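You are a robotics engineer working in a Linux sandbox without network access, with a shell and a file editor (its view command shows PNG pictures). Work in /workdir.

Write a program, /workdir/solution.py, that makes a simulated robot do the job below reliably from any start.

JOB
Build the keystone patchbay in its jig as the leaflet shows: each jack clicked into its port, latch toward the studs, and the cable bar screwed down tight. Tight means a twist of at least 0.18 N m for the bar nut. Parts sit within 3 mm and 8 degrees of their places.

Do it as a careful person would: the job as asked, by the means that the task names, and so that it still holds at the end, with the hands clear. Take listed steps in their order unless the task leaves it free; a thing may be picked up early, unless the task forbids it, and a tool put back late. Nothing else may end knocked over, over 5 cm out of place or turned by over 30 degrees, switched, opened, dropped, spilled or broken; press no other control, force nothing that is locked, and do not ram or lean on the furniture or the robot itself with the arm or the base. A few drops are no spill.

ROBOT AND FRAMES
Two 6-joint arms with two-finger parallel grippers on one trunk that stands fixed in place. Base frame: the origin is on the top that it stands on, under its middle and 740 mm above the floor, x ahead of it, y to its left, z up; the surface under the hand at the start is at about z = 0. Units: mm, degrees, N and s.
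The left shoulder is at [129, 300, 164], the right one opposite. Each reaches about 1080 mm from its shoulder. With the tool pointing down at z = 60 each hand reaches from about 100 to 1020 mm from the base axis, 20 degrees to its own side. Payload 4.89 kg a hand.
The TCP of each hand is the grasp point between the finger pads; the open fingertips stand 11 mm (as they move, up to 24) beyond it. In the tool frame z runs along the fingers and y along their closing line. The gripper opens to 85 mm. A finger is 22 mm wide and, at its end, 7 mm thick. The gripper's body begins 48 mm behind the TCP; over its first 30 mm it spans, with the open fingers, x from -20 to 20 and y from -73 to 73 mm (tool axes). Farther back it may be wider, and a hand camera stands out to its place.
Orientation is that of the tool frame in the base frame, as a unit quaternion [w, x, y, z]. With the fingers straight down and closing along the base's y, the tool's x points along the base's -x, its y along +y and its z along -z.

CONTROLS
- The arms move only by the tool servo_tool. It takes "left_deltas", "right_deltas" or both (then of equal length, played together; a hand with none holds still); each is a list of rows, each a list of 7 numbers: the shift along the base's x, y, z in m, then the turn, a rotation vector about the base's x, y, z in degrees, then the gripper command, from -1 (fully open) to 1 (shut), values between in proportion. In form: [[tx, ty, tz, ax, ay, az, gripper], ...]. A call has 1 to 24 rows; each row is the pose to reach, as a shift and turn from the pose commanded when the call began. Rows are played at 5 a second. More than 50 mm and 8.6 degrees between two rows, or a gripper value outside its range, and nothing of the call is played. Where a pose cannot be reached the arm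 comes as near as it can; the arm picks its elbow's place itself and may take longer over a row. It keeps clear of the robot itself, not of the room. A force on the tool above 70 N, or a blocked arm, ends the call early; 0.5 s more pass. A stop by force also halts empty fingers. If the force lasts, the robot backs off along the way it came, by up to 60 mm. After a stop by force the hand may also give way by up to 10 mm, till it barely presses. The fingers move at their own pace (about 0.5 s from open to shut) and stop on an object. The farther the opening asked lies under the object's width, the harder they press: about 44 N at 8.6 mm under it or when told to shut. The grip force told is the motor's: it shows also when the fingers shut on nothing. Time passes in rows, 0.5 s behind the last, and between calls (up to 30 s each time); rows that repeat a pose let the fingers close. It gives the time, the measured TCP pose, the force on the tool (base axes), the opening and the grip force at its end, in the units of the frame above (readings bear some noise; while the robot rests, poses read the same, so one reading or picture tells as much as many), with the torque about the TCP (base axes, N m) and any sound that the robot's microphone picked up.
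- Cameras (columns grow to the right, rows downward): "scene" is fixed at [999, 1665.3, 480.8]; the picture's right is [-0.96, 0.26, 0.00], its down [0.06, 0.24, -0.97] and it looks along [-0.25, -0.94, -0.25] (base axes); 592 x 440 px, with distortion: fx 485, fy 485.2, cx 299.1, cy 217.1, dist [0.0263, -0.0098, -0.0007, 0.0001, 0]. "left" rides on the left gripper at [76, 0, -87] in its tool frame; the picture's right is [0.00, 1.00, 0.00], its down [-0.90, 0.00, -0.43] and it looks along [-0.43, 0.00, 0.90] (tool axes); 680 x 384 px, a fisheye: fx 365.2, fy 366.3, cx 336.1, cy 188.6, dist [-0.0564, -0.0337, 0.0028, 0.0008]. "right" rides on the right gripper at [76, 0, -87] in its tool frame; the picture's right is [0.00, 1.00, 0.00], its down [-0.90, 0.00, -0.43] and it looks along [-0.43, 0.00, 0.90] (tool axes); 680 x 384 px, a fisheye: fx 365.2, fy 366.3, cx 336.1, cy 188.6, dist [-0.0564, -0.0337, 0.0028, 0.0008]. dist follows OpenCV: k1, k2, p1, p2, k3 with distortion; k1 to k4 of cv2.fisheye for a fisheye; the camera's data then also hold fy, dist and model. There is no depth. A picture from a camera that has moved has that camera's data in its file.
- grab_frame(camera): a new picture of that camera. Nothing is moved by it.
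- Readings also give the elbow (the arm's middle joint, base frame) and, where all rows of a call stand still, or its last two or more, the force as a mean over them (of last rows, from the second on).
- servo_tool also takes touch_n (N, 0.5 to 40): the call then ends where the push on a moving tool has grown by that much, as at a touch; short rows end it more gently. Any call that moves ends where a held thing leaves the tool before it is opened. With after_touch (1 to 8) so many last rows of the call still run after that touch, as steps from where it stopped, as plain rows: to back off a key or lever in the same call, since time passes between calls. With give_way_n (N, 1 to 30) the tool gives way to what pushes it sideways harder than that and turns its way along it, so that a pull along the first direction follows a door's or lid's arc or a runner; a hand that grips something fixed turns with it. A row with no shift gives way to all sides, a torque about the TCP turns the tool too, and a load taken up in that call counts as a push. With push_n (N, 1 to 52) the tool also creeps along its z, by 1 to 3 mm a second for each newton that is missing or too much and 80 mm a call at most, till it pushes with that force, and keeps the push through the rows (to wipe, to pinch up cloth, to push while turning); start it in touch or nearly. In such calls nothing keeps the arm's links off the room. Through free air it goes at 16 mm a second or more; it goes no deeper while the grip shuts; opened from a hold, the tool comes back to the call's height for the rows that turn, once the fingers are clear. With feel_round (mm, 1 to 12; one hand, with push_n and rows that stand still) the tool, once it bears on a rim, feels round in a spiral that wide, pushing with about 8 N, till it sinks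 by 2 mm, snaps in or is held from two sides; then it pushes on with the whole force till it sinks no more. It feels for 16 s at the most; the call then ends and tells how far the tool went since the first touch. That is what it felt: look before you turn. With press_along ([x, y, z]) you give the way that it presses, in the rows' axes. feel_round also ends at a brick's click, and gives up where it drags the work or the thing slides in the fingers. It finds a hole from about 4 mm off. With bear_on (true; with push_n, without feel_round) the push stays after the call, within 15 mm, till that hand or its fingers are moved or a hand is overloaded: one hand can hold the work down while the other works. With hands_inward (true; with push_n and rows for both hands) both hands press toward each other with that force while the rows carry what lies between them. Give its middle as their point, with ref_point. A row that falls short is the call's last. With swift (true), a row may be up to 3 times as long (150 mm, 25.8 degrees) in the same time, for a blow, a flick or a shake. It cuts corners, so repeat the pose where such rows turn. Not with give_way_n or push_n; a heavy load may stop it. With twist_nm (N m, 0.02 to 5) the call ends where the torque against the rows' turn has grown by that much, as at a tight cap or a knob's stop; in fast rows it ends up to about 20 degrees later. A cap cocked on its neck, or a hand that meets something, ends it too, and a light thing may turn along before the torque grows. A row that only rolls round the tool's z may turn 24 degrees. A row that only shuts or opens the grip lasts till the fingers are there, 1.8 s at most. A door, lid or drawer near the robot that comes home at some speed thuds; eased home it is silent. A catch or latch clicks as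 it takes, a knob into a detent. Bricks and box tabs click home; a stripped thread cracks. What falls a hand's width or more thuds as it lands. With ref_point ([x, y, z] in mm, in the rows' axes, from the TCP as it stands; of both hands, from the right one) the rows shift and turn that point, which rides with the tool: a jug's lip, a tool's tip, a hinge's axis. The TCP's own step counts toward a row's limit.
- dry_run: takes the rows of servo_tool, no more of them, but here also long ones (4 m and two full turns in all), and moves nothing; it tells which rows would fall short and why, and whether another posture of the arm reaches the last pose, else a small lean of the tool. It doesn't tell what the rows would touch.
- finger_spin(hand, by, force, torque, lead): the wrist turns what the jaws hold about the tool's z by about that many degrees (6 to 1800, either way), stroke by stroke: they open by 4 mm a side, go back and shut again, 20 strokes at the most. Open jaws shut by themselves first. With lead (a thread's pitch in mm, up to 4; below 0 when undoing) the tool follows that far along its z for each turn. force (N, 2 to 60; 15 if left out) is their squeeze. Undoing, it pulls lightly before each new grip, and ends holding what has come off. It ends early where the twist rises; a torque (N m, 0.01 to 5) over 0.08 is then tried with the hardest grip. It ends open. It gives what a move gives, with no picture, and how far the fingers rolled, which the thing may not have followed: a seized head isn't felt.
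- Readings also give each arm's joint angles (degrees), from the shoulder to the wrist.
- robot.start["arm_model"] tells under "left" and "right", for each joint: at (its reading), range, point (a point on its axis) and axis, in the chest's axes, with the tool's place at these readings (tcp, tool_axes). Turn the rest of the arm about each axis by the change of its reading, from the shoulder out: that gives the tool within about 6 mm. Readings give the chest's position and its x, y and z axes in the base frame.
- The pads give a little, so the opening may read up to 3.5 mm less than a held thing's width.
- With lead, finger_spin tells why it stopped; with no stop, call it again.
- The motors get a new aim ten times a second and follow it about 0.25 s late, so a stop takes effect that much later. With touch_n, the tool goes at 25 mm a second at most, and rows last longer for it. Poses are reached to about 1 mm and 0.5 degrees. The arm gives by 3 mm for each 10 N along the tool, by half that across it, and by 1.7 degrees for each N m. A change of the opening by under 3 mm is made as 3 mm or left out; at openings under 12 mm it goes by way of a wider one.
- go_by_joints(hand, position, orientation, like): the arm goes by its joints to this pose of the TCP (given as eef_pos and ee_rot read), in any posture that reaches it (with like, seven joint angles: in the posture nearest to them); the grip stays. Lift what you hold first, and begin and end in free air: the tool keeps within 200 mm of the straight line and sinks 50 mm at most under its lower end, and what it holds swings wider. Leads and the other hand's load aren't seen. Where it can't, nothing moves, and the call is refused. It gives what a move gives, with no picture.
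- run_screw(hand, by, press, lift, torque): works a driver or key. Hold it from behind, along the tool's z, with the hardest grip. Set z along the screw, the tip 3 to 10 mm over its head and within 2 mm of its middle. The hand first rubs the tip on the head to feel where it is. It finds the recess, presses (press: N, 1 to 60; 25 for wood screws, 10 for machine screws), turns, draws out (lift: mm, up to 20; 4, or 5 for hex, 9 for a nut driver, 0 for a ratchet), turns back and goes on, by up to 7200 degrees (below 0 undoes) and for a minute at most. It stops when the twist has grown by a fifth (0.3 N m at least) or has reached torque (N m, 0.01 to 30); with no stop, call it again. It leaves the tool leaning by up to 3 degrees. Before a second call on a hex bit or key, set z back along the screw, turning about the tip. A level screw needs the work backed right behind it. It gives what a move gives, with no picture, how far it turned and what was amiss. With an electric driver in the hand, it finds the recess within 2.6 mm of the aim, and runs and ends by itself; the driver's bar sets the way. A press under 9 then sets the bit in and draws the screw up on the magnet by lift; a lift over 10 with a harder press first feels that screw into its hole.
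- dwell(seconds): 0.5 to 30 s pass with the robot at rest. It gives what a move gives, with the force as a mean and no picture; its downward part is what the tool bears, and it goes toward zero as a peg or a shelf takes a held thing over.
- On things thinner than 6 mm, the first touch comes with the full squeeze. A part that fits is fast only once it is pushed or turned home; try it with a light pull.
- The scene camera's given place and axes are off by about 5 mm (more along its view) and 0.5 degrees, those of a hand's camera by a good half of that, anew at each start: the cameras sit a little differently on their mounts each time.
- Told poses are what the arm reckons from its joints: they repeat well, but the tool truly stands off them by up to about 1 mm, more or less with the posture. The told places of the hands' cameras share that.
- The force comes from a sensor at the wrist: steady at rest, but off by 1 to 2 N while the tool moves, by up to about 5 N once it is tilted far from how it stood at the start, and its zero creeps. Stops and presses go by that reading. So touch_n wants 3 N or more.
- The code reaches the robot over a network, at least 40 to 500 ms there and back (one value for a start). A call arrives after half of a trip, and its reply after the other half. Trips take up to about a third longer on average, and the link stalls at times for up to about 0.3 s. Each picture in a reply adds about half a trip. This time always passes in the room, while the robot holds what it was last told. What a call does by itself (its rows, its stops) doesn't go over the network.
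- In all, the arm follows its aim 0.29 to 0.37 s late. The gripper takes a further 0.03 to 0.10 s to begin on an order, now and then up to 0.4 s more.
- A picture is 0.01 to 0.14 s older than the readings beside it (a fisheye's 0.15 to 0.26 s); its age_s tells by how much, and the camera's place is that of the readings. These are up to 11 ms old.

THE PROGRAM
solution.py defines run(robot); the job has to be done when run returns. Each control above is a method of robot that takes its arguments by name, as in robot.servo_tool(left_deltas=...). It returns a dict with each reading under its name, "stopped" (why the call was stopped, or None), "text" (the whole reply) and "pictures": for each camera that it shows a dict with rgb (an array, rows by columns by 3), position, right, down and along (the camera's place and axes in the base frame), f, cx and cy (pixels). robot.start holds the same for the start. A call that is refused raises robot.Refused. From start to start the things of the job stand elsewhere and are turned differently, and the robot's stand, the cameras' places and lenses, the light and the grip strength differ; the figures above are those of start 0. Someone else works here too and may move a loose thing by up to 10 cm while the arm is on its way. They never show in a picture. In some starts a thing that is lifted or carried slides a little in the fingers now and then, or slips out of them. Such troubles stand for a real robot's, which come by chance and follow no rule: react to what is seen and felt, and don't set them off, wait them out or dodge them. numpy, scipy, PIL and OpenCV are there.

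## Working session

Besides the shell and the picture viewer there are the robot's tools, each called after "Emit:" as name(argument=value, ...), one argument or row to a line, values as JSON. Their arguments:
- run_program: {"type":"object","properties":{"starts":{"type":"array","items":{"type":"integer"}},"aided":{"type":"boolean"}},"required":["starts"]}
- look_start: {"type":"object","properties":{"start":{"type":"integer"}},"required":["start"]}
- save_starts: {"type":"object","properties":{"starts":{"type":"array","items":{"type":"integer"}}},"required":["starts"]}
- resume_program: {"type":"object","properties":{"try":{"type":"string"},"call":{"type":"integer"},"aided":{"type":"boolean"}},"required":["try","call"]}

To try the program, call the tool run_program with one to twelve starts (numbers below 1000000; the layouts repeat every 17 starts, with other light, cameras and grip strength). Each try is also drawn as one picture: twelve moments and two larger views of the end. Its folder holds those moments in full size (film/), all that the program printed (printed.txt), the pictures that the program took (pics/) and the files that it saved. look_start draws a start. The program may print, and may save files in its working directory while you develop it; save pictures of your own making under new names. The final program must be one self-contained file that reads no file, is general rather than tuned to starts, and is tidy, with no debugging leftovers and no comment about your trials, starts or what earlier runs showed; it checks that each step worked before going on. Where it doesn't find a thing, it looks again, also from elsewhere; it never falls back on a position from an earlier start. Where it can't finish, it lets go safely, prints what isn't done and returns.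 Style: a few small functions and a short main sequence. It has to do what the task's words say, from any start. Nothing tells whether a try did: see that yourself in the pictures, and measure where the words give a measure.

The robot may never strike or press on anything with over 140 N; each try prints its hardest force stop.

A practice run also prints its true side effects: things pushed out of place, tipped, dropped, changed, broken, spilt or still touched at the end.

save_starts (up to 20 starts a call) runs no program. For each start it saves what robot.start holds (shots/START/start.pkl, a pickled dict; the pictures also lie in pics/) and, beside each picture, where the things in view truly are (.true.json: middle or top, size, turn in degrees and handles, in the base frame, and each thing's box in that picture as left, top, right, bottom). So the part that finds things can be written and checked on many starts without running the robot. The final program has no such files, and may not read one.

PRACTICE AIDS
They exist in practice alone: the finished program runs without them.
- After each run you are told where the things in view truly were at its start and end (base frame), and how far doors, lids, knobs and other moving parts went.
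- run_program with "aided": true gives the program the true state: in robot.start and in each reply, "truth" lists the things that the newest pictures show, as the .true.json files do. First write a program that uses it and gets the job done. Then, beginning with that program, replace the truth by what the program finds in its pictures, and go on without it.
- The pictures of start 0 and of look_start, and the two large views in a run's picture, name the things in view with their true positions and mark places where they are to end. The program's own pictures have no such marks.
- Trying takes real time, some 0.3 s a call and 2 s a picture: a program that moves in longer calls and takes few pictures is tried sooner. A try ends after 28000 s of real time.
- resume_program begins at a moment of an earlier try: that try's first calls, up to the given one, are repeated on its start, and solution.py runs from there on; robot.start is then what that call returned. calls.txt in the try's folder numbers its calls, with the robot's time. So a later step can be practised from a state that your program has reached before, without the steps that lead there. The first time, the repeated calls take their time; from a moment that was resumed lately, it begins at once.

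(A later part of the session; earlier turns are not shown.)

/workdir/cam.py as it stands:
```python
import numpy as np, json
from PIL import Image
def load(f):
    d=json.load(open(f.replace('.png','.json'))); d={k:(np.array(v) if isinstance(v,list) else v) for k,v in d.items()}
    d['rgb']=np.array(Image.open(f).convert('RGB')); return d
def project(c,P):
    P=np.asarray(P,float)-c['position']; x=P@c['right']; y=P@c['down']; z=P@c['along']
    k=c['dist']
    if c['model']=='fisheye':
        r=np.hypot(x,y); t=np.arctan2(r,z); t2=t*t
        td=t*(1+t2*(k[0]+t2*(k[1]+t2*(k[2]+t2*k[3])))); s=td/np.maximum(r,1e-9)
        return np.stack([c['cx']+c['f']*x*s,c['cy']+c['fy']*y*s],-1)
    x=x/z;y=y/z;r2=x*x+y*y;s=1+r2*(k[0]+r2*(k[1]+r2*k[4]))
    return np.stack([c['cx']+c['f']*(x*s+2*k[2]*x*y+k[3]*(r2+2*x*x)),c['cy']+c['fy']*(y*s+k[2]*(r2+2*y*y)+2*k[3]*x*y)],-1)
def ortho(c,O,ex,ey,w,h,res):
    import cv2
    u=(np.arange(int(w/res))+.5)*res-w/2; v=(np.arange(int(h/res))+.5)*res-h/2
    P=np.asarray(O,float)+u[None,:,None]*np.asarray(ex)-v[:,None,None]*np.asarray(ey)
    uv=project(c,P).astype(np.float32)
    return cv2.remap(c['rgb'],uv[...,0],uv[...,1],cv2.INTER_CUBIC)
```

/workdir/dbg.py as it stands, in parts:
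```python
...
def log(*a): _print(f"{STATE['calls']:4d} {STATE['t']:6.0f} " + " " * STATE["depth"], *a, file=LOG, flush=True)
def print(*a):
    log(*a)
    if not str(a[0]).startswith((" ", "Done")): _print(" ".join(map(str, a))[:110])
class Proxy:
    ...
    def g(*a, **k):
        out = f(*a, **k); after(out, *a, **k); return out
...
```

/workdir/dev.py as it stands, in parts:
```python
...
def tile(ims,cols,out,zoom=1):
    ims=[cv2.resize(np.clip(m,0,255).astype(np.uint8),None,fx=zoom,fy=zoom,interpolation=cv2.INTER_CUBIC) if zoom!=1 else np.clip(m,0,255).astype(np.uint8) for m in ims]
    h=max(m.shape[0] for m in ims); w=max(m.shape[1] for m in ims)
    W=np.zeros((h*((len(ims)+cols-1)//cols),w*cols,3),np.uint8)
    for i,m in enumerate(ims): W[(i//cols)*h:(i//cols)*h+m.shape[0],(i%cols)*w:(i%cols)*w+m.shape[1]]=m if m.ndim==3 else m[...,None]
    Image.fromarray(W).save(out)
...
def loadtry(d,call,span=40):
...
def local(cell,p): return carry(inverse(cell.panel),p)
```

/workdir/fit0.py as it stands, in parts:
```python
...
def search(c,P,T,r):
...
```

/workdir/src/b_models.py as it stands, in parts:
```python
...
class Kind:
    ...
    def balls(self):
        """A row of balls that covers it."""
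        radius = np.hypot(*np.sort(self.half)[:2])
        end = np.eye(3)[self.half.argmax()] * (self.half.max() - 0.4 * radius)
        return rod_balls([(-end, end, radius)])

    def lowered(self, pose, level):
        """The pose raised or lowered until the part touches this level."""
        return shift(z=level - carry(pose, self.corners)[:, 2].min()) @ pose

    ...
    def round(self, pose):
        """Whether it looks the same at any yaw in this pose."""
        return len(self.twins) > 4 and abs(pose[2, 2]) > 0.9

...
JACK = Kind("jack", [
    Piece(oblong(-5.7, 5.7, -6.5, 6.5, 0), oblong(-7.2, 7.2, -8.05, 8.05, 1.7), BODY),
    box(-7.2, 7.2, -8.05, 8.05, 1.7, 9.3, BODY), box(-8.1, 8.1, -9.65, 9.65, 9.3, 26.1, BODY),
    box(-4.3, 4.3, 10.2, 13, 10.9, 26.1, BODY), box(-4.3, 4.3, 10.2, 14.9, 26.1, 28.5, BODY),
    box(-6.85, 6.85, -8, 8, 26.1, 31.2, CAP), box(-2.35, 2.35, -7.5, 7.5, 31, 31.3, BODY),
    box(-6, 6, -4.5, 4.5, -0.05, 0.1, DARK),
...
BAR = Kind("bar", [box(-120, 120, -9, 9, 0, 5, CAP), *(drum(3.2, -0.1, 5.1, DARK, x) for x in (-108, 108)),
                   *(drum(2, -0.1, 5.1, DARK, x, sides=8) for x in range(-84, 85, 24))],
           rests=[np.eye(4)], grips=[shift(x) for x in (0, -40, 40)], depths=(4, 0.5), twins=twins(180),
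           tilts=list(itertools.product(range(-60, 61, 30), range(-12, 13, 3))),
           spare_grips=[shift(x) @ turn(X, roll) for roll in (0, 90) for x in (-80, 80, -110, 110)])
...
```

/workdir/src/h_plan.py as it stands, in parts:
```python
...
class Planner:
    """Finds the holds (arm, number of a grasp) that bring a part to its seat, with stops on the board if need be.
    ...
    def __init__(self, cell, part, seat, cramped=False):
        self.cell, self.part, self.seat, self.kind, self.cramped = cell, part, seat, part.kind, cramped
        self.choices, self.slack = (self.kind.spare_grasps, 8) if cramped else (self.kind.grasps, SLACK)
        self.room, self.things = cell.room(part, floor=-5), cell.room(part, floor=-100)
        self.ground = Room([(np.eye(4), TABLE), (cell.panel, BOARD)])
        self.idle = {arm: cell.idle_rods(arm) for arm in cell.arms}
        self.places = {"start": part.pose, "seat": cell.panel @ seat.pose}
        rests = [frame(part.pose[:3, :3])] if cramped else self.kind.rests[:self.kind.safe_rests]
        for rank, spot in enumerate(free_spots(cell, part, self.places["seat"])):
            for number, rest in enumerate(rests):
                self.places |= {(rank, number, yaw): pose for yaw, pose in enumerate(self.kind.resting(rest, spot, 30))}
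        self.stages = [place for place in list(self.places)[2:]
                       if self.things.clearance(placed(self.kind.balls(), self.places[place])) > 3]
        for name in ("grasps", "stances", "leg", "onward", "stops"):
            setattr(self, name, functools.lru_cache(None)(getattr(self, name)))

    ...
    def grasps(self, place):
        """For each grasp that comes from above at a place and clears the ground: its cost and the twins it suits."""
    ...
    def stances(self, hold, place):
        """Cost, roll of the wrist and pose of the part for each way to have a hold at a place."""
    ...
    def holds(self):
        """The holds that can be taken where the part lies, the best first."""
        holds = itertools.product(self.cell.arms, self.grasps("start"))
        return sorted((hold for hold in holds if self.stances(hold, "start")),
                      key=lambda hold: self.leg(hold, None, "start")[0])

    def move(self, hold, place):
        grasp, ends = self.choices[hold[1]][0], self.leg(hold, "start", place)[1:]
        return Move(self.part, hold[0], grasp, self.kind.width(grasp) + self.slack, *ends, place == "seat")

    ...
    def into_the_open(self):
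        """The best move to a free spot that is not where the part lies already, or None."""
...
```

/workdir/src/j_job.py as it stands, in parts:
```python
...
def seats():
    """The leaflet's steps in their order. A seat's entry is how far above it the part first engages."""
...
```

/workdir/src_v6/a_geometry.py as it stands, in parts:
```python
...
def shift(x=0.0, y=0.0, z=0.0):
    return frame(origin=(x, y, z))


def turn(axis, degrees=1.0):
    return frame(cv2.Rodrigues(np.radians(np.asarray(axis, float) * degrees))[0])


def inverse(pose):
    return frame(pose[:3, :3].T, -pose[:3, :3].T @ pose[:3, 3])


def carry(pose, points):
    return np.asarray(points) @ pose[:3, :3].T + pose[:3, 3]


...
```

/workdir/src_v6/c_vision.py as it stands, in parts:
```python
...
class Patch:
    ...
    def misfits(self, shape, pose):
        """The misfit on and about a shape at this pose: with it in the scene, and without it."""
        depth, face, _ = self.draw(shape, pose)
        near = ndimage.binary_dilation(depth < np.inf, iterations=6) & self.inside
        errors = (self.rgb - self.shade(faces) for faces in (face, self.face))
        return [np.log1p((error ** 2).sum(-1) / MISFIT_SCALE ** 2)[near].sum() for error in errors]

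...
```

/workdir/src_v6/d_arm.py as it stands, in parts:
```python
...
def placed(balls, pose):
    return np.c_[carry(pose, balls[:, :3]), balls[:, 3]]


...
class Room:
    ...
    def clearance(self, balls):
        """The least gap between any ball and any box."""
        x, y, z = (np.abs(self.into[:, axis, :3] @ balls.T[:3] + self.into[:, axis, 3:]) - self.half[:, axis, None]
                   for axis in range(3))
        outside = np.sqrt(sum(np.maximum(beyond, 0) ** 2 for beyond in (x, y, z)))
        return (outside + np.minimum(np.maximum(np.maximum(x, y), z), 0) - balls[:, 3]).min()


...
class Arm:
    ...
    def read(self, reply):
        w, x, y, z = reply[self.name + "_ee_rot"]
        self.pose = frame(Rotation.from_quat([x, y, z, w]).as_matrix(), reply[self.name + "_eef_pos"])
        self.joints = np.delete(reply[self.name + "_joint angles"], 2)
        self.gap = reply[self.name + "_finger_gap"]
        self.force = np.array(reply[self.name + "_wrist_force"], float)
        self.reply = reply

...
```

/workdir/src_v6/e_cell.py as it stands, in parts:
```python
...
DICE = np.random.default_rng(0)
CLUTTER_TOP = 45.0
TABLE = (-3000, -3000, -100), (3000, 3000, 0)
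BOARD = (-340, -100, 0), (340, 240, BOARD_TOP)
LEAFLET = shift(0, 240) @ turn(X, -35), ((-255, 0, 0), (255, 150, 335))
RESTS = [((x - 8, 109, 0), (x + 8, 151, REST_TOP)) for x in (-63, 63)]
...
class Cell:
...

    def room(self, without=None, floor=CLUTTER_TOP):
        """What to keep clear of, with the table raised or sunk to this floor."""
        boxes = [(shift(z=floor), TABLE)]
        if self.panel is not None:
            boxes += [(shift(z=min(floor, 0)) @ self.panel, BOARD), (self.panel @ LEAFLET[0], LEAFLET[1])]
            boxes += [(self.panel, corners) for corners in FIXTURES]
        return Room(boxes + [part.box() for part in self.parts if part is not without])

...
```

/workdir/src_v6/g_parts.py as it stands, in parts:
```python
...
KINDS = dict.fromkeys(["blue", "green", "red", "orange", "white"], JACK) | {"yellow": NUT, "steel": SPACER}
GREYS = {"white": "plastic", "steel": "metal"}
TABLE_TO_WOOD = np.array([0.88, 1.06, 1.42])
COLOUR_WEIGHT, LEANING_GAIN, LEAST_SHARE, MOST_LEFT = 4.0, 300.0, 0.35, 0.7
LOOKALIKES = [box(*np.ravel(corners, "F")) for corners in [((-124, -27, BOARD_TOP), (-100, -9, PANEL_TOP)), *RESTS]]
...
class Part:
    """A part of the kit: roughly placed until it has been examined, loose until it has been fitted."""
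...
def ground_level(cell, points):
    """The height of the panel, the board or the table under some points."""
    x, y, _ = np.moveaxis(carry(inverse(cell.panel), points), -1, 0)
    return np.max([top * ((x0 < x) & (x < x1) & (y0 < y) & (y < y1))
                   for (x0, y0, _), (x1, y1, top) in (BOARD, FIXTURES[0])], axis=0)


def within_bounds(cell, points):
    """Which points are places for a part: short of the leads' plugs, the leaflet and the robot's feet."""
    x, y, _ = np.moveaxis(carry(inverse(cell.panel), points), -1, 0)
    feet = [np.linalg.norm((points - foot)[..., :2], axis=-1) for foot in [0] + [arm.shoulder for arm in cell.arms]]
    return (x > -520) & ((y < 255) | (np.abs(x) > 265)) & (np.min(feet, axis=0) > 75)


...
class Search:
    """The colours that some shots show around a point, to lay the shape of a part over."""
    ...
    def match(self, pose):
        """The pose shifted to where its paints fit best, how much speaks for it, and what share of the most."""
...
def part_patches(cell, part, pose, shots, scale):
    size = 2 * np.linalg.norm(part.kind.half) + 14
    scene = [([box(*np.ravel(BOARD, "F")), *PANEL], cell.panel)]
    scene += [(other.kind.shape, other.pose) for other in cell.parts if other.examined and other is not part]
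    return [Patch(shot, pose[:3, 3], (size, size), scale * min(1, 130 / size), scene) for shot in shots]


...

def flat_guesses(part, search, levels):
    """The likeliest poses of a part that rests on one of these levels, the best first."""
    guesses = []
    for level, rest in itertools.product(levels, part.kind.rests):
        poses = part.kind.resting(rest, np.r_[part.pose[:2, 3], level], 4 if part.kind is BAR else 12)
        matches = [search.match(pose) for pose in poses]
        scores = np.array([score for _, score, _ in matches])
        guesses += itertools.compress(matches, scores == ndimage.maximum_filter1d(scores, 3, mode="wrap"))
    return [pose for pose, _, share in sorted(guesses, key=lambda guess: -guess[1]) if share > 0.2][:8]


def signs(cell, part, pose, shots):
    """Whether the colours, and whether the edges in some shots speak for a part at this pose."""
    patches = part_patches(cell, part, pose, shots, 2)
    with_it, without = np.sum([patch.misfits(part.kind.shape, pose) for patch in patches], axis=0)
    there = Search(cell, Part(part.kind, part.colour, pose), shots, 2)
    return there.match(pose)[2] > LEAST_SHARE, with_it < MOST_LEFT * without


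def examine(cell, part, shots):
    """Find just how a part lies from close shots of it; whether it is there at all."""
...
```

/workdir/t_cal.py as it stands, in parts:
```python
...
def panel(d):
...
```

```bash
cd /workdir; awk '/LOCATE the white jack/{f=1} f' runs/050_start89/log.txt | cut -c1-200 | sed 's/ with the white jack in port 5//' | head -60
```

```text
 525   1063  LOCATE the white jack in port 5
 531   1070  examine white True [-143.1  231.7   16.1] flat | panel jack true-est [ 0.8 -0.3  0.9] tilt 90 est 90
 531   1070  MOVE white right [-143.1  231.7   16.1] -> [-0.  72.  16.1] lean 15 15 width 31.4 
 536   1092  seen_at [ 0.1 -0.2 -0.   0.   0.   0.2] | panel jack true-est [ 0.7 -0.1  0.9] tilt 90 est 90
 538   1097    servo_ {'touch_n': 6} z 38.1 F [0.5, -0.7, 1.5] Tz -0.02 gap 47.2 
 540   1100    servo_ {} z 98.1 F [0.7, -0.6, 1.1] Tz -0.05 gap 0.0 stopped in row 4 (right hand): the held thing left the tool; the commanded pose is now the measured one
 542   1104  Trouble: the right arm was stopped in row 4 (right hand): the held thing left the tool; the commanded pose is now the measured one.
 542   1104  LOCATE the white jack in port 5
 549   1114  examine white False [-137.2  253.3   12.3] flat | panel jack true-est [-2.6  5.   2.7] tilt 73 est 90
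 555   1127  spotted [('white', 0, 129, 0.0), ('yellow', 199, 1, 0.97), ('steel', 4, 186, 0.96), ('white', -139, 247, 0.94), ('yellow', -67, 75, 0.93), ('steel', -226, 155, 0.85), ('white', -237, 136,
 561   1139  examine steel True [-228.4  156.9   25.1] flat | spacer tube true-est [ 0.1 -0.5 -0.1] tilt 0 est 0
 561   1139  examine white False [-237.2  136.3   23.6] LEANING | spacer tube true-est [  8.8 -21.2   1.3] tilt 0 est 0
 567   1149  examine white False [-48.8 -88.8  23.6] LEANING | panel jack true-est [ 54.5 -70.7   0.3] tilt 1 est 0
 573   1159  examine yellow True [-71.5  74.4  15.6] flat | bar nut true-est [-1.5 -0.4  0.4] tilt 0 est 0
 573   1159  examine white False [-122.7   34.1   23.6] LEANING | panel jack true-est [-51.2  -4.2   1.3] tilt 1 est 0
 580   1176  examine white True [-139.   247.8   13.9] LEANING | panel jack true-est [ 0.1 -0.1  1.1] tilt 73 est 73
 580   1176  MOVE none
 580   1176  Trouble: no hand can get hold of the white jack where it lies.
 580   1176  LOCATE the white jack in port 5
 587   1193  examine white True [-139.3  247.8   14.4] LEANING | panel jack true-est [-0.1 -0.4  0.6] tilt 73 est 73
 587   1193  MOVE none
 587   1193  Trouble: no hand can get hold of the white jack where it lies.
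 587   1193  LOCATE the white jack in port 5
 594   1210  examine white False [-139.3  247.8   14.4] LEANING | panel jack true-est [-0.1 -0.4  0.6] tilt 73 est 73
 600   1223  spotted [('white', 0, 129, 0.0), ('yellow', 199, 1, 0.97), ('steel', -477, 454, 0.58), ('steel', 4, 186, 0.95), ('yellow', -67, 75, 0.94), ('white', -139, 248, 0.94), ('steel', -226, 155,
 606   1234  examine yellow True [-71.2  74.2  15.6] flat | bar nut true-est [-1.1 -0.3  0.4] tilt 0 est 0
 606   1234  examine white False [-123.3   33.4   23.6] LEANING | panel jack true-est [-51.   -5.1   1.3] tilt 1 est 0
 613   1249  examine white False [-139.   247.9   15.7] LEANING | panel jack true-est [ 0.  -0.1 -0.7] tilt 73 est 0
 639   1296  spotted [('white', 0, 129, 0.0), ('steel', -477, 454, 0.58), ('steel', -410, 447, 0.59), ('steel', -462, 467, 0.57), ('yellow', 199, 0, 0.97), ('steel', 1, 184, 0.94), ('yellow', -70, 73,
 645   1315  examine white False [126.8 -27.8  24.6] LEANING | panel jack true-est [48.  13.8  0.4] tilt 3 est 0
 645   1315  examine white False [127.3  27.5  24.2] LEANING | panel jack true-est [ 8.7 52.6  0.8] tilt 3 est 0
 651   1328  examine white False [-124.4   32.2   23.8] LEANING | panel jack true-est [-51.   -6.7   1.1] tilt 1 est 0
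 651   1328  examine white False [-127.2  -17.9   27.3] LEANING | panel jack true-est [-17.  -43.6  -2.4] tilt 1 est 0
 657   1343  examine yellow True [198.4   0.3  15.7] flat | bar nut true-est [0.6 0.7 0.4] tilt 0 est 0
 657   1343  examine white False [224.   34.   23.8] LEANING | bar nut true-est [-5.7 42.6 -7.7] tilt 0 est 0
 667   1372  examine white False [-273.5   57.    23.6] LEANING | spacer tube true-est [  40.4 -102.5    1.3] tilt 0 est 0
 673   1381  examine white False [-273.   -26.5   23.6] LEANING | white network lead true-est [147.7 109.7 -20.7] tilt None est 0
 715   1461  spotted [('white', 0, 129, 0.0), ('yellow', 198, 0, 0.98), ('yellow', -70, 73, 0.98), ('steel', -229, 156, 0.87), ('steel', 3, 183, 0.82), ('white', -143, 247, 0.8), ('white', 124, -26, 0
 721   1486  examine white False [126.6  24.9  25.8] LEANING | panel jack true-est [10.  50.4 -0.8] tilt 3 est 0
 721   1486  examine white False [124.4 -26.4  26.2] LEANING | panel jack true-est [45.4 13.1 -1.1] tilt 3 est 0
 727   1503  examine white False [-275.1   43.3   23.6] LEANING | spacer tube true-est [  49.1 -113.2    1.3] tilt 0 est 0
 727   1503  examine white False [-289.6   55.9   23.6] LEANING | spacer tube true-est [  30.  -114.8    1.3] tilt 0 est 0
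 727   1503  examine white False [-208.5   39.5   23.6] LEANING | spacer tube true-est [ 98.2 -68.    1.3] tilt 0 est 0
 727   1503  examine white False [-220.7   55.7   23.6] LEANING | spacer tube true-est [ 78.1 -65.5   1.3] tilt 0 est 0
 733   1516  examine white False [-277.1  -28.9   23.6] LEANING | white network lead true-est [146.6 105.2 -20.7] tilt None est 0
 733   1516  examine white False [-290.5  -13.    23.6] LEANING | white network lead true-est [125.8 106.6 -20.7] tilt None est 0
 739   1527  examine white False [-124.2   28.7   24.6] LEANING | panel jack true-est [-48.3  -9.    0.4] tilt 1 est 0
 739   1527  examine white False [-128.9  -19.8   25.6] LEANING | panel jack true-est [-16.8 -46.2  -0.7] tilt 1 est 0
 739   1527  Trouble: no white jack was found.
 739   1527  LOCATE the white jack in port 5
 746   1546  examine white False [-143.3  247.3   16.5] LEANING | panel jack true-est [-2.5 -3.5 -1.5] tilt 73 est 0
 752   1560  spotted [('white', 0, 129, 0.0), ('yellow', 198, 0, 0.98), ('yellow', -69, 74, 0.94), ('steel', -227, 156, 0.93), ('steel', 4, 185, 0.93), ('white', -138, 248, 0.9), ('steel', -269, 479, 
 758   1570  examine white False [-138.2  248.2   15.9] LEANING | panel jack true-est [ 0.4  0.8 -0.9] tilt 73 est 0
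 764   1582  examine yellow True [-70.8  73.3  15.6] flat | bar nut true-est [-0.2 -0.7  0.4] tilt 0 est 0
 764   1582  examine white False [-123.    35.    23.6] LEANING | panel jack true-est [-52.   -3.8   1.3] tilt 1 est 0
 792   1633  spotted [('white', 0, 129, 0.0), ('yellow', 198, 0, 0.97), ('yellow', -70, 73, 0.97), ('steel', 2, 184, 0.94), ('steel', -229, 156, 0.91), ('white', -140, 250, 0.8), ('white', 122, -29, 0
 798   1651  examine white False [125.6  28.2  24.5] LEANING | panel jack true-est [ 7.  51.9  0.6] tilt 3 est 0
 798   1651  examine white False [121.6 -28.9  25.4] LEANING | panel jack true-est [45.2  9.3 -0.4] tilt 3 est 0
 804   1666  examine white False [-125.7   31.5   23.6] LEANING | panel jack true-est [-51.3  -8.2   1.3] tilt 1 est 0
 804   1666  examine white False [-125.4  -21.1   31.8] LEANING | panel jack true-est [-13.4 -44.6  -6.9] tilt 1 est 0
```

```bash
cd /workdir; cat > t_v.py <<'EOF'
from dev import *
import sys
ims=[]
for d,call in (('050_start89',580),('050_start90',700),('050_start86',683)):
    cell,S=loadtry('runs/'+d,call,7); ims+=[S[k].rgb for k in sorted(S) if k<=call][-2:]
tile(ims,2,'v/cases.png',1.2)
import json
for f in sorted(glob.glob('shots/*/pics/*scene.true.json'))[:40]:
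    T=json.load(open(f)); T=T if isinstance(T,list) else T.get('things',T)
    L=[t for t in T if 'leaflet' in t['name']]; P=[t for t in T if t['name']=='keystone panel']
    if L and P:
        pose=shift(*P[0]['centre'][:2])@turn(Z,-135); print(f.split('/')[1],carry(inverse(pose),L[0]['centre']),{k:v for k,v in L[0].items() if k in('size','turn','tilt')})
EOF
OMP_NUM_THREADS=1 python3 t_v.py
```

```text
0 [ 28.28 363.45 133.  ] {'size': [420.0, 193.0, 265.0], 'tilt': 0}
1 [ 16.26 357.09 133.  ] {'size': [420.0, 193.0, 265.0], 'tilt': 0}
10 [  7.78 365.57 133.  ] {'size': [420.0, 193.0, 265.0], 'tilt': 0}
16 [-18.38 360.62 133.  ] {'size': [420.0, 193.0, 265.0], 'tilt': 0}
2 [  7.78 364.16 133.  ] {'size': [420.0, 193.0, 265.0], 'tilt': 0}
4 [-18.38 369.11 133.  ] {'size': [420.0, 193.0, 265.0], 'tilt': 0}
6 [ -1.41 366.28 133.  ] {'size': [420.0, 193.0, 265.0], 'tilt': 0}
8 [-33.23 358.5  133.  ] {'size': [420.0, 193.0, 265.0], 'tilt': 0}
```

View /workdir/v/cases.png

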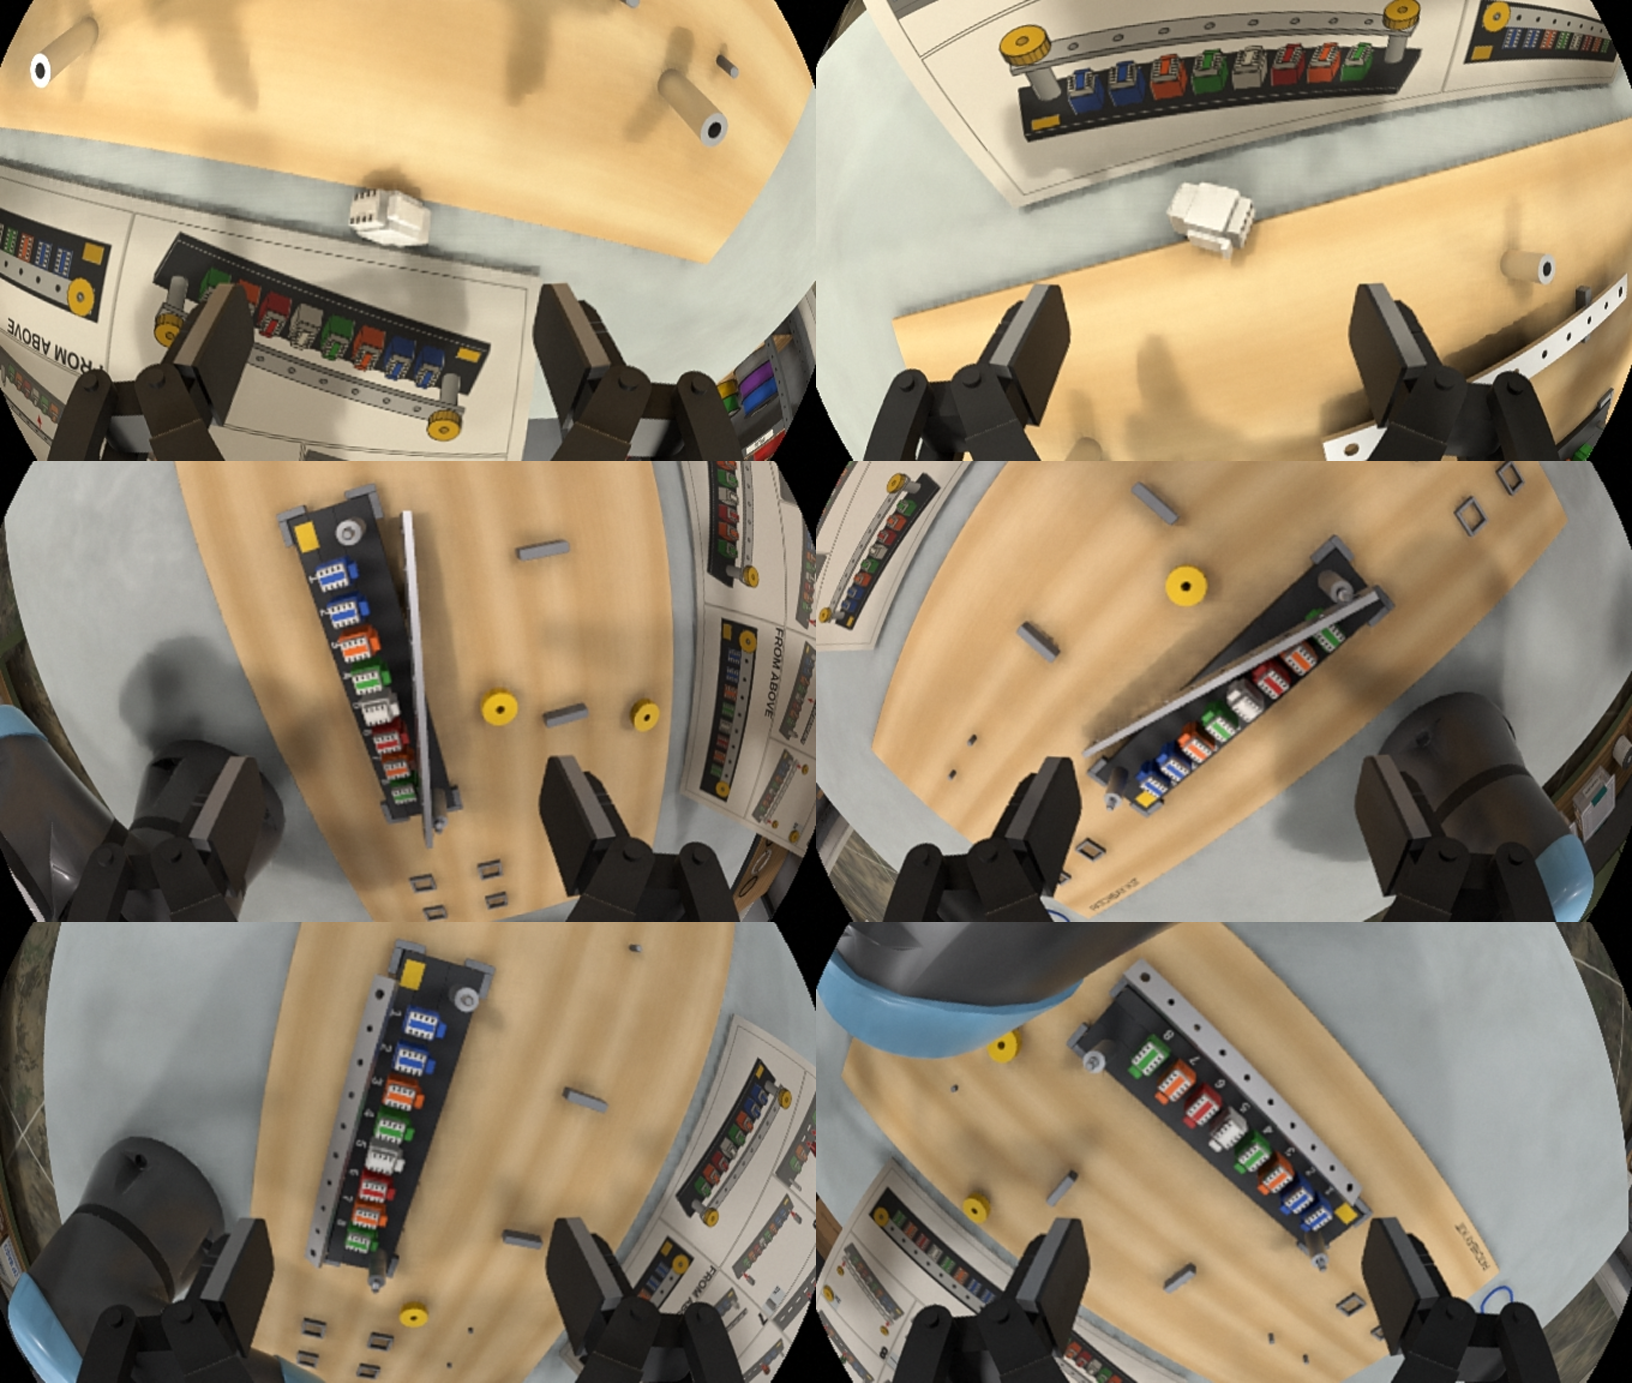

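```bash
cd /workdir; cat > t_slips.py <<'EOF'
import glob,re
for f in sorted(glob.glob('runs/0[345]*/log.txt')):
    L=open(f).read().split('\n'); move=None
    for i,l in enumerate(L):
        if ' MOVE ' in l: move=l
        if 'Trouble' in l and ('left the tool' in l or 'slid' in l):
            nxt=next((m for m in L[i+1:] if 'examine '+move.split()[3]+' True' in m),'')
            print(f[5:16],re.search(r'with the (.{14})',l).group(1),'slid' if 'slid' in l else ('rise ' if 'was stopped' in l else 'carry ')+re.search(r'row \d+',l).group(0),'|',re.search(r'\[.*?(seat|\].*?\])',move).group(0)[:48],'=>',(re.search(r'\[.*?\] \w+',nxt) or [''])[0])
EOF
python3 t_slips.py
```

```text
030_start21 blue jack in p carry row 4 | [-328.4  -21.7   15.9] -> [-172.    15.    23.7] => [-185.7   12.7   16. ] flat
030_start21 orange jack in carry row 8 | [310.  110.7  16.3] -> [90.  72.  23.7] => 
030_start25 blue jack in p carry row 23 | [120.1  58.5  20.3] -> [-0.  72.  16.1] => [ -6.4 150.5  18.9] flat
030_start25 blue jack in p carry row 13 | [-111.1  -54.1   25. ] -> [-90.  -66.   25.1] => [-12.4 -90.   25.1] flat
030_start25 orange jack in slid | [-0.7 71.6 23.7] -> seat => [-126.1  204.1   16.1] flat
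030_start25 orange jack in carry row 6 | [17.8 65.2 16.1] -> [45.  72.  23.7] => [ 37.2 159.5  16.2] flat
030_start27 blue jack in p carry row 5 | [-387.6   65.2    7.8] -> [-172.    15.    23.7] => [-324.5  164.2   15.9] flat
030_start27 green jack in  slid | [90.1 72.1 23.8] -> seat => [89.  67.5 23.8] flat
030_start27 green jack in  slid | [89.  67.5 23.8] -> seat => [87.6 63.4 23.8] flat
030_start27 white jack in  carry row 10 | [-254.4   80.1   15.9] -> [-0.  72.  23.7] => [-175.9  -32.7   16. ] flat
030_start27 white jack in  rise row 5 | [-175.9  -32.7   16. ] -> [45.  72.  16.1] => [-171.5  -32.6   16. ] flat
032_start24 green jack in  rise row 4 | [ 96.3 -83.4  16.1] -> [ -0.  -66.   16.1] => [ 84.6 -84.   16.1] flat
033_start34 orange jack in carry row 16 | [-310.9   94.7   15.9] -> [-0.  72.  23.7] => [-89.5  48.   16. ] flat
033_start34 orange jack in rise row 4 | [ 0.7 71.3 23.7] -> seat => [-25.9  81.1  16.1] flat
033_start41 green jack in  rise row 4 | [ 95.8 -84.4  16.1] -> [ -0.  -66.   16.1] => [103.6 -74.3  16.1] flat
043_start54 orange jack in carry row 3 | [ 17.8 -90.3  16.1] -> [-90.  -66.   16.1] => [  70.  -106.3   13.8] LEANING
043_start56 white jack in  slid | [-89.7  72.8  23.7] -> seat => [-91.6  76.6  23.7] flat
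044_start49 cable bar on t slid | [ 2.3 74.5 10.6] -> seat => [ 1.4 74.9 10.6] flat
044_start49 cable bar on t slid | [ 1.4 74.9 10.6] -> seat => [ 0.4 74.9 10.6] flat
044_start49 cable bar on t slid | [ 0.4 74.9 10.6] -> seat => [ 0.1 75.1 10.6] flat
044_start56 blue jack in p carry row 16 | [-100.7   83.5   16. ] -> [172.   15.   23.7] => [-56.1 168.4  20.2] flat
044_start56 green jack in  carry row 5 | [360.6 125.5  11.3] -> [-45.   72.   23.7] => [289.5 130.1  16.4] flat
044_start56 nut on stud 1: carry row 2 | [-80.6  52.7  15.5] -> [-135.    72.    21.1] => [-132.5   66.8   21. ] flat
047_start61 blue jack in p carry row 21 | [326.8 154.2  16.3] -> [90.  72.  23.7] => [54.3 58.2 16.1] flat
047_start61 white jack in  carry row 13 | [-255.1   79.2   16. ] -> [-0.  72.  23.7] => [-260.4    5.6   16. ] flat
047_start61 white jack in  carry row 4 | [-260.4    5.6   16. ] -> [-0.  72.  23.7] => [-252.8   63.7   16. ] flat
047_start63 blue jack in p carry row 4 | [-147.4  109.1   16.1] -> [-135.    72.    23.7] => [-168.7  119.9   16.1] flat
047_start64 blue jack in p carry row 18 | [-0.1 72.  16.1] -> [-0.  72.  23.7] => [-82.7  56.9  16.1] flat
047_start64 cable bar on t rise row 5 | [  1.  131.   22.6] -> seat => [  1.2 130.9  22.6] flat
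047_start66 orange jack in carry row 10 | [54.5 69.9 16.2] -> [-45.   72.   23.7] => [-108.6   42.    20.7] LEANING
047_start66 green jack in  carry row 8 | [289.6 -82.4  16.3] -> [90.  72.  16.1] => [174.2  -0.8  20.4] flat
047_start68 green jack in  carry row 4 | [179.6  70.5  23.7] -> seat => [162.5  23.8  16.1] flat
047_start69 blue jack in p slid | [-45.5  72.7  23.6] -> seat => [-45.3  73.9  23.6] flat
048_start75 green jack in  rise row 4 | [ 96.3 -83.9  16.1] -> [ -0.  -66.   16.1] => [106.7 -64.3  16.1] flat
048_start78 red jack in po rise row 5 | [-182.3  -64.2   15.9] -> [-0.  72.  16.1] => [-184.9  -62.8   15.9] flat
048_start79 white jack in  carry row 9 | [48.  61.5 16.1] -> [135.   72.   23.7] => [138.4  46.   16.2] flat
048_start79 spacer on stud rise row 5 | [-156.9   -9.    15. ] -> [-135.    72.    25.1] => [-157.8  -23.    15. ] flat
050_start86 green jack in  rise row 1 | [210.2 -67.1  16.1] -> [ 0.  72.  16.1] => [ 2.5 71.3 16.1] flat
050_start89 blue jack in p carry row 11 | [-329.4  -16.3   16. ] -> [-135.    72.    23.7] => [-250.6   65.4   16. ] flat
050_start89 red jack in po carry row 18 | [-352.6  130.9   11.3] -> [-135.    72.    23.7] => [-153.4   87.5   16.1] flat
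050_start89 white jack in  rise row 4 | [-143.1  231.7   16.1] -> [-0.  72.  16.1] => [-139.   247.8   13.9] LEANING
050_start90 white jack in  carry row 11 | [-373.1   54.1    8. ] -> [-90.   72.   23.7] => [-311.5   88.5   16. ] flat
050_start91 orange jack in carry row 4 | [-0.3 72.  16.1] -> [-0.  72.  23.7] => [27.8 49.1 16.1] flat
```

```bash
cd /workdir; cat > t_w.py <<'EOF'
from dev import *
_signs=signs
def signs(cell, part, pose, shots):
    patches = part_patches(cell, part, pose, shots, 2)
    w, wo = np.sum([patch.misfits(part.kind.shape, pose) for patch in patches], axis=0)
    sh=Search(cell, Part(part.kind, part.colour, pose), shots, 2).match(pose)[2]
    T=min((t for t in shots[-1].v['truth'] if 'centre' in t),key=lambda t:np.linalg.norm(t['centre']-pose[:3,3]))
    print('   share %.2f ratio %.2f'%(sh,w/wo),local(cell,pose[:3,3]),T['name'],T['centre']-pose[:3,3],'tilt',round(np.degrees(np.arccos(pose[2,2]))))
    return _signs(cell,part,pose,shots)
for call,xy in ((549,(-137,253)),(580,(-139,247)),(587,(-139,247)),(594,(-139,247)),(613,(-139,248)),(746,(-143,247)),(758,(-138,248))):
    cell,S=loadtry('runs/050_start89',call,7); shots=[S[k] for k in sorted(S) if k<=call][-2:]
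    cell.parts=[p for p in cell.parts if p.fitted or p.kind is BAR]
    p=Part(JACK,'white',cell.panel@shift(*xy,15.7)); print(call,examine(cell,p,shots))
EOF
OMP_NUM_THREADS=1 python3 t_w.py
```

```text
549 False
580 False
587 True
594 False
613 False
746 False
758 False
```

```bash
cd /workdir; sed -i 's/^for call,xy in/import dev; dev.signs=signs\nfor call,xy in/' t_w.py; OMP_NUM_THREADS=1 python3 t_w.py; cat t5.py t5s.py; cat t_plan.py | head -40
```

```text
549 False
   share 0.35 ratio 0.46 [-138.97  247.75   14.1 ] panel jack [ 0.17 -0.12  0.92] tilt 73
580 False
   share 0.37 ratio 0.47 [-139.35  247.8    14.37] panel jack [-0.13 -0.36  0.65] tilt 73
587 True
   share 0.32 ratio 0.49 [-139.44  247.96   14.37] panel jack [-0.31 -0.31  0.64] tilt 74
594 False
   share 0.34 ratio 0.46 [-139.29  247.77   13.95] panel jack [-0.07 -0.34  1.07] tilt 73
613 False
   share 0.34 ratio 0.49 [-139.3   247.21   14.82] panel jack [ 0.33 -0.73  0.2 ] tilt 73
746 False
758 False
from dev import *
import sys
LAB=pickle.load(open('lab.pkl','rb')); res={}
k=int(sys.argv[1])
for r in RUNS[k::2]:
    cell,P,T,S=loadcal(r)
    for i,t in enumerate(T):
        col,pose=LAB[r][i]; p=Part(KINDS[col],col,pose); t0=time.time(); sh=[S[f'p{i}_{k}'] for k in (0,1)]
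        ok=examine(cell,p,sh)
        if not p.examined: print(r[-2:],i,col,'not there'); continue
        tilt=np.degrees(np.arccos(p.pose[2,2])); e=p.pose[:3,3]-t['centre']
        base=np.degrees(np.arccos(min(1,unit(sh[0].pose[:3,3]-p.pose[:3,3])@unit(sh[1].pose[:3,3]-p.pose[:3,3]))))
        res[r,i]=(col,p.pose,ok,p.score,[0,0,0,np.zeros(6)],base,p.flat,tilt,t,e,time.time()-t0)
pickle.dump(res,open(f'res{k}.pkl','wb'))
from dev import *
R={**pickle.load(open('res0.pkl','rb')),**pickle.load(open('res1.pkl','rb'))}
for n in ('jack','spacer','nut'):
    V=[v for v in R.values() if n in v[8]['name']]; F=[v for v in V if v[6]]
    print(n,len(V),'flat',len(F),'score',np.percentile([v[3] for v in V],[0,10,50]),'time',np.mean([v[10] for v in V]).round(1),'gain',np.percentile([v[4][0]-v[4][2] for v in F],[0,50,90,100]),'err sd',np.std([v[9] for v in F],0),np.abs([v[9] for v in F]).max(0))
for (r,i),(col,pose,ok,score,dbg,base,flat,tilt,t,e,tt) in sorted(R.items()):
    tt=t['tilt']; odd=min(abs(tilt-tt),abs(180-tilt-tt))
    if not ok or not flat or odd>3 or np.abs(e).max()>2.2: print(r[-2:],i,col,ok,round(score,2),'flat',flat,'tilt',round(tilt),tt,'e',e.round(1),'base',round(base),'gain',round(dbg[0]-dbg[1]),round(dbg[0]-dbg[2]),dbg[3].round(1))
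from dev import *
import sys
R={**pickle.load(open('res0.pkl','rb')),**pickle.load(open('res1.pkl','rb'))}
for r in RUNS[int(sys.argv[1])::2]:
    cell,P,T,S=loadcal(r); out=[]; tt=[]; hs=[]; rt=[]
    for (rr,i),v in R.items():
        if rr==r:
            p=Part(KINDS[v[0]],v[0],v[1],1); p.examined=True; p.flat=v[6]; cell.parts.append(p)
    b=Part(BAR,'white',cell.panel@shift(0,130,22.5)); b.examined=b.flat=True; cell.parts.append(b)
    for seat in seats():
        ps=[p for p in cell.parts if p.kind is seat.kind and p.colour==seat.colour and not p.fitted]
        if not ps: continue
        p=min(ps,key=lambda p:apart(p.pose,cell.panel@seat.pose)[0]); txt=''
        for k in range(5):
            t0=time.time()
            m=Planner(cell,p,seat).toward_seat()
            if m is None: txt+='FAIL'; break
            tt.append(time.time()-t0); cell.arms.sort(key=lambda a:a is not m.arm); A=m.arm
            lean=lambda P:round(np.degrees(np.arccos(min(1,-(P@m.grasp)[2,2]))))
            mg=min(m.arm.clearances(m.arm.solve(shift(z=dz)@P@m.grasp),hand_balls(40),cell.room(),cell.idle_rods(m.arm))[0] for P,dz in ((m.start,0),(m.end,-18*m.final)))
            txt+=m.arm.name[0].upper()+(f'({mg:.0f})' if mg<10 else '')+('' if m.final else f'{lean(m.start)}/{lean(m.end)}')
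            a,e=(shift(z=HOVER)@P@m.grasp for P in (m.start,m.end)); A.joints=A.solve(a); cell.arms[1].joints=PARKED[cell.arms[1].name]; A.part,A.grasp=p,m.grasp; cell.parts.remove(p); t0=time.time()
            path=next((q for count in (50,150,400) for q in cell.routes(A,A.solve(e),A.balls(p.kind.width(m.grasp)),count)),None); rt.append(time.time()-t0)
            if path is None: txt+='NOROUTE'
            else:
                pts=np.array([A.skeleton(q)[0][:3,3] for q in path]); h=pts[:,2].max()-max(a[2,3],e[2,3]); side=max(rod_distance(np.array([[*q[:2],0,0]]),[(a[:3,3]*(1,1,0),e[:3,3]*(1,1,0)+1e-3,0)]) for q in pts)
                hs.append((h,side,abs(A.joints[5]-A.solve(e)[5]))); txt+=f'^{h:.0f}>{side:.0f}'*int(h>60 or side>90)
            cell.parts.append(p); A.part=None
            p.pose=m.end; p.flat=True
            if m.final: p.fitted=True; break
        out.append(txt)
    print(r[-2:],' '.join(out),'| t',round(sum(tt)),round(max(tt)),'route t',round(sum(rt)),'h,side,roll mean',np.mean(hs,0).round(),'max',np.max(hs,0).round(),flush=True)
```

```bash
cd /workdir; cat > t_neg.py <<'EOF'
from dev import *
import dev,sys,re
REC=[]
def signs2(cell, part, pose, shots):
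    patches = part_patches(cell, part, pose, shots, 2)
    w, wo = np.sum([patch.misfits(part.kind.shape, pose) for patch in patches], axis=0)
    sh=Search(cell, Part(part.kind, part.colour, pose), shots, 2).match(pose)[2]
    T=[t for s in shots for t in s.v['truth'] or [] if 'centre' in t and part.kind.name in t['name']]
    REC.append((sh,w/wo,min([np.linalg.norm(t['centre']-pose[:3,3]) for t in T]+[999]),local(cell,pose[:3,3])))
    return True,True
dev.signs=signs2
src=open('src/g_parts.py').read(); f=src[src.index('def flat_guesses'):src.index('def signs')].replace('share > 0.2','share > 0.1'); exec(f,dev.__dict__)
jobs=[]
for d in sorted(glob.glob('runs/048_*')+glob.glob('runs/050_*')):
    seen=collections.Counter()
    for l in open(d+'/log.txt'):
        m=re.match(r'\s*(\d+)\s+\d+\s+examine (\w+) False \[(.*?)\]',l)
        if m:
            p=np.array(m.group(3).split(),float); key=(m.group(2),*(p[:2]//25))
            seen[key]+=1
            if seen[key]<=2 and p[2]<45: jobs.append((d,int(m.group(1)),m.group(2),p))
print(len(jobs),collections.Counter(j[2] for j in jobs),flush=True)
jobs=[j for j in jobs if j[2] in('white','steel')]+[j for j in jobs if j[2] not in('white','steel')]
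out=[]; t0=time.time()
for d,call,col,p in jobs[int(sys.argv[1])::2]:
    if time.time()-t0>520: break
    cell,S=loadtry(d,call,7); shots=[S[k] for k in sorted(S) if k<=call][-2:]
    if len(shots)<2 or np.linalg.norm(shots[0].pose[:3,3]-carry(cell.panel,p))>260: continue
    cell.parts=[q for q in cell.parts if q.fitted or q.kind is BAR or q.examined]
    REC.clear(); examine(cell,Part(KINDS[col],col,shift(*carry(cell.panel,p))),shots)
    out.append((d,call,col,p,REC[0] if REC else None))
pickle.dump(out,open(f'neg{sys.argv[1]}.pkl','wb'))
EOF
(OMP_NUM_THREADS=1 timeout 575 python3 t_neg.py 0 & OMP_NUM_THREADS=1 timeout 575 python3 t_neg.py 1; wait); python3 - <<'EOF'
import pickle,numpy as np
out=sum((pickle.load(open(f'/workdir/neg{i}.pkl','rb')) for i in (0,1)),[])
print(len(out),sum(o[4] is None for o in out))
for d,call,col,p,r in sorted((o for o in out if o[4]),key=lambda o:o[4][1]):
    if r[1]<0.78 or r[2]<4: print(d[5:],call,col,'share %.2f ratio %.2f err %.0f'%r[:3],r[3].round())
EOF
```

```text
160 Counter({'white': 95, 'steel': 18, 'green': 12, 'orange': 11, 'yellow': 11, 'blue': 10, 'red': 3})
160 Counter({'white': 95, 'steel': 18, 'green': 12, 'orange': 11, 'yellow': 11, 'blue': 10, 'red': 3})
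123 104
048_start75 399 green share 0.93 ratio 0.18 err 1 [ 92. 206.  24.]
048_start83 640 steel share 0.69 ratio 0.30 err 1 [127.  61.  15.]
048_start83 245 orange share 0.98 ratio 0.30 err 2 [-85.  69.  16.]
048_start82 96 blue share 0.80 ratio 0.35 err 1 [-53. 103.  16.]
050_start89 549 white share 0.25 ratio 0.43 err 1 [-140.  248.   14.]
050_start89 1072 white share 0.33 ratio 0.48 err 1 [-139.  247.   14.]
048_start81 1544 yellow share 0.78 ratio 0.72 err 2 [-135.   19.   19.]
```

```bash
cd /workdir; python3 - <<'EOF'
p='src/g_parts.py'; s=open(p).read()
s=s.replace("COLOUR_WEIGHT, LEANING_GAIN, LEAST_SHARE, MOST_LEFT = 4.0, 300.0, 0.35, 0.7","COLOUR_WEIGHT, LEANING_GAIN, MOST_LEFT = 4.0, 300.0, 0.7")
s=s.replace("return there.match(pose)[2] > LEAST_SHARE, with_it","return there.match(pose)[2] > (0.22 if part.colour in GREYS else 0.35), with_it")
s=s.replace("if share > 0.2][:8]","if share > 0.1][:8]")
s=s.replace("((y < 255) | (np.abs(x) > 265))","((y < 265) | (np.abs(x) > 265))")
open(p,'w').write(s)
p='src/e_cell.py'; s=open(p).read()
s=s.replace('''    def room(self, without=None, floor=CLUTTER_TOP):
        """What to keep clear of, with the table raised or sunk to this floor."""''','''    def room(self, without=None, floor=CLUTTER_TOP, leaflet_margin=LEAFLET_PLAY):
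        """What to keep clear of, with the table raised or sunk to this floor."""''')
s=s.replace('''            boxes += [(shift(z=min(floor, 0)) @ self.panel, BOARD), (self.panel @ LEAFLET[0], LEAFLET[1])]
''','''            boxes += [(shift(z=min(floor, 0)) @ self.panel, BOARD),
                      (self.panel @ shift(y=-leaflet_margin) @ LEAFLET[0], LEAFLET[1])]
''')
s=s.replace("LEAFLET = shift(0, 240) @","LEAFLET = shift(0, 265) @").replace("CLUTTER_TOP = 45.0","CLUTTER_TOP, LEAFLET_PLAY = 45.0, 25.0")
open(p,'w').write(s)
p='src/h_plan.py'; s=open(p).read()
s=s.replace("self.room, self.things = cell.room(part, floor=-5), cell.room(part, floor=-100)","self.room, self.things = cell.room(part, -5, 0 if cramped else LEAFLET_PLAY), cell.room(part, floor=-100)")
open(p,'w').write(s)
EOF
cat > t_map.py <<'EOF'
from dev import *
import sys
k=int(sys.argv[1]); rng=np.random.default_rng(k)
if k==0:
    cell,S=loadtry('runs/050_start89',580,7); shots=[S[c] for c in sorted(S) if c<=580][-2:]
    cell.parts=[p for p in cell.parts if p.colour!='white' or p.kind is BAR]; p=Part(JACK,'white',cell.panel@shift(-139,247,15.7)); print(examine(cell,p,shots)); cell.parts.append(p)
    seat=list(seats())[7]; P=Planner(cell,p,seat,True); m=P.into_the_open(); print(len(P.holds()),m and (m.arm.name,local(cell,m.end[:3,3]),(inverse(cell.panel)@m.start@m.grasp).round(2)),flush=True)
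cell,S=loadtry(['runs/050_start89','runs/050_start88'][k],500,0); cell.parts=[p for p in cell.parts if p.fitted or p.kind is BAR]; seat=list(seats())[7]
print([a.shoulder for a in cell.arms],[local(cell,a.shoulder) for a in cell.arms])
out=[]; t0=time.time()
while time.time()-t0<480:
    xy=rng.uniform((-450,-200),(480,262)); g=carry(cell.panel,(*xy,0)); g[2]=ground_level(cell,g)
    pose=JACK.lowered(shift(*g)@turn(Z,rng.uniform(0,360))@JACK.rests[rng.integers(6)],g[2]); p=Part(JACK,'white',pose); p.examined=p.flat=True
    if cell.room(floor=-100,leaflet_margin=0).clearance(placed(JACK.balls(),pose))<-3 or not within_bounds(cell,g): continue
    P=Planner(cell,p,seat); ok=any(P.stances(h,'start') for h in itertools.product(cell.arms,P.grasps('start')))
    if not ok:
        P=Planner(cell,p,seat,True); ok=0.5*any(P.stances(h,'start') for h in itertools.product(cell.arms,P.grasps('start')))
    out.append((*xy,ok))
out=np.array(out); print(len(out),(out[:,2]==.5).sum(),(out[:,2]==0).sum())
im=np.full((480,950,3),255,np.uint8); f=lambda x,y:(int(x+460),int(270-y))
cv2.rectangle(im,f(-340,-100),f(340,240),(0,0,0)); cv2.rectangle(im,f(-127,-27),f(127,27),(0,0,0))
for c in [a.shoulder for a in cell.arms]+[np.zeros(3)]: cv2.circle(im,f(*local(cell,c)[:2]),77,(0,0,255))
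for x,y,o in out: cv2.circle(im,f(x,y),3,{0:(255,0,0),.5:(255,170,0),1:(0,180,0)}[o],-1)
Image.fromarray(im).save(f'v/map{k}.png')
EOF
(OMP_NUM_THREADS=1 timeout 570 python3 t_map.py 0 & OMP_NUM_THREADS=1 timeout 570 python3 t_map.py 1; wait); python3 -c "
from PIL import Image; import numpy as np
Image.fromarray(np.vstack([np.array(Image.open(f'/workdir/v/map{k}.png')) for k in (0,1)])).save('/workdir/v/map.png')"
```

```text
True
86 ('left', array([-0.01, 72.  , 22.76]), array([[   0.4 ,    0.83,    0.39, -146.74],
       [   0.87,   -0.48,    0.13,  245.11],
       [   0.3 ,    0.29,   -0.91,   32.1 ],
       [   0.  ,    0.  ,    0.  ,    1.  ]]))
[array([ 60., 420., 164.]), array([  60., -420.,  164.])] [array([ 133.72, -201.86,  164.03]), array([735.93, 383.75, 164.04])]
4284 134 94
[array([ 60., 420., 164.]), array([  60., -420.,  164.])] [array([  84.72, -199.7 ,  163.97]), array([686.19, 386.67, 164.36])]
4249 142 106
```

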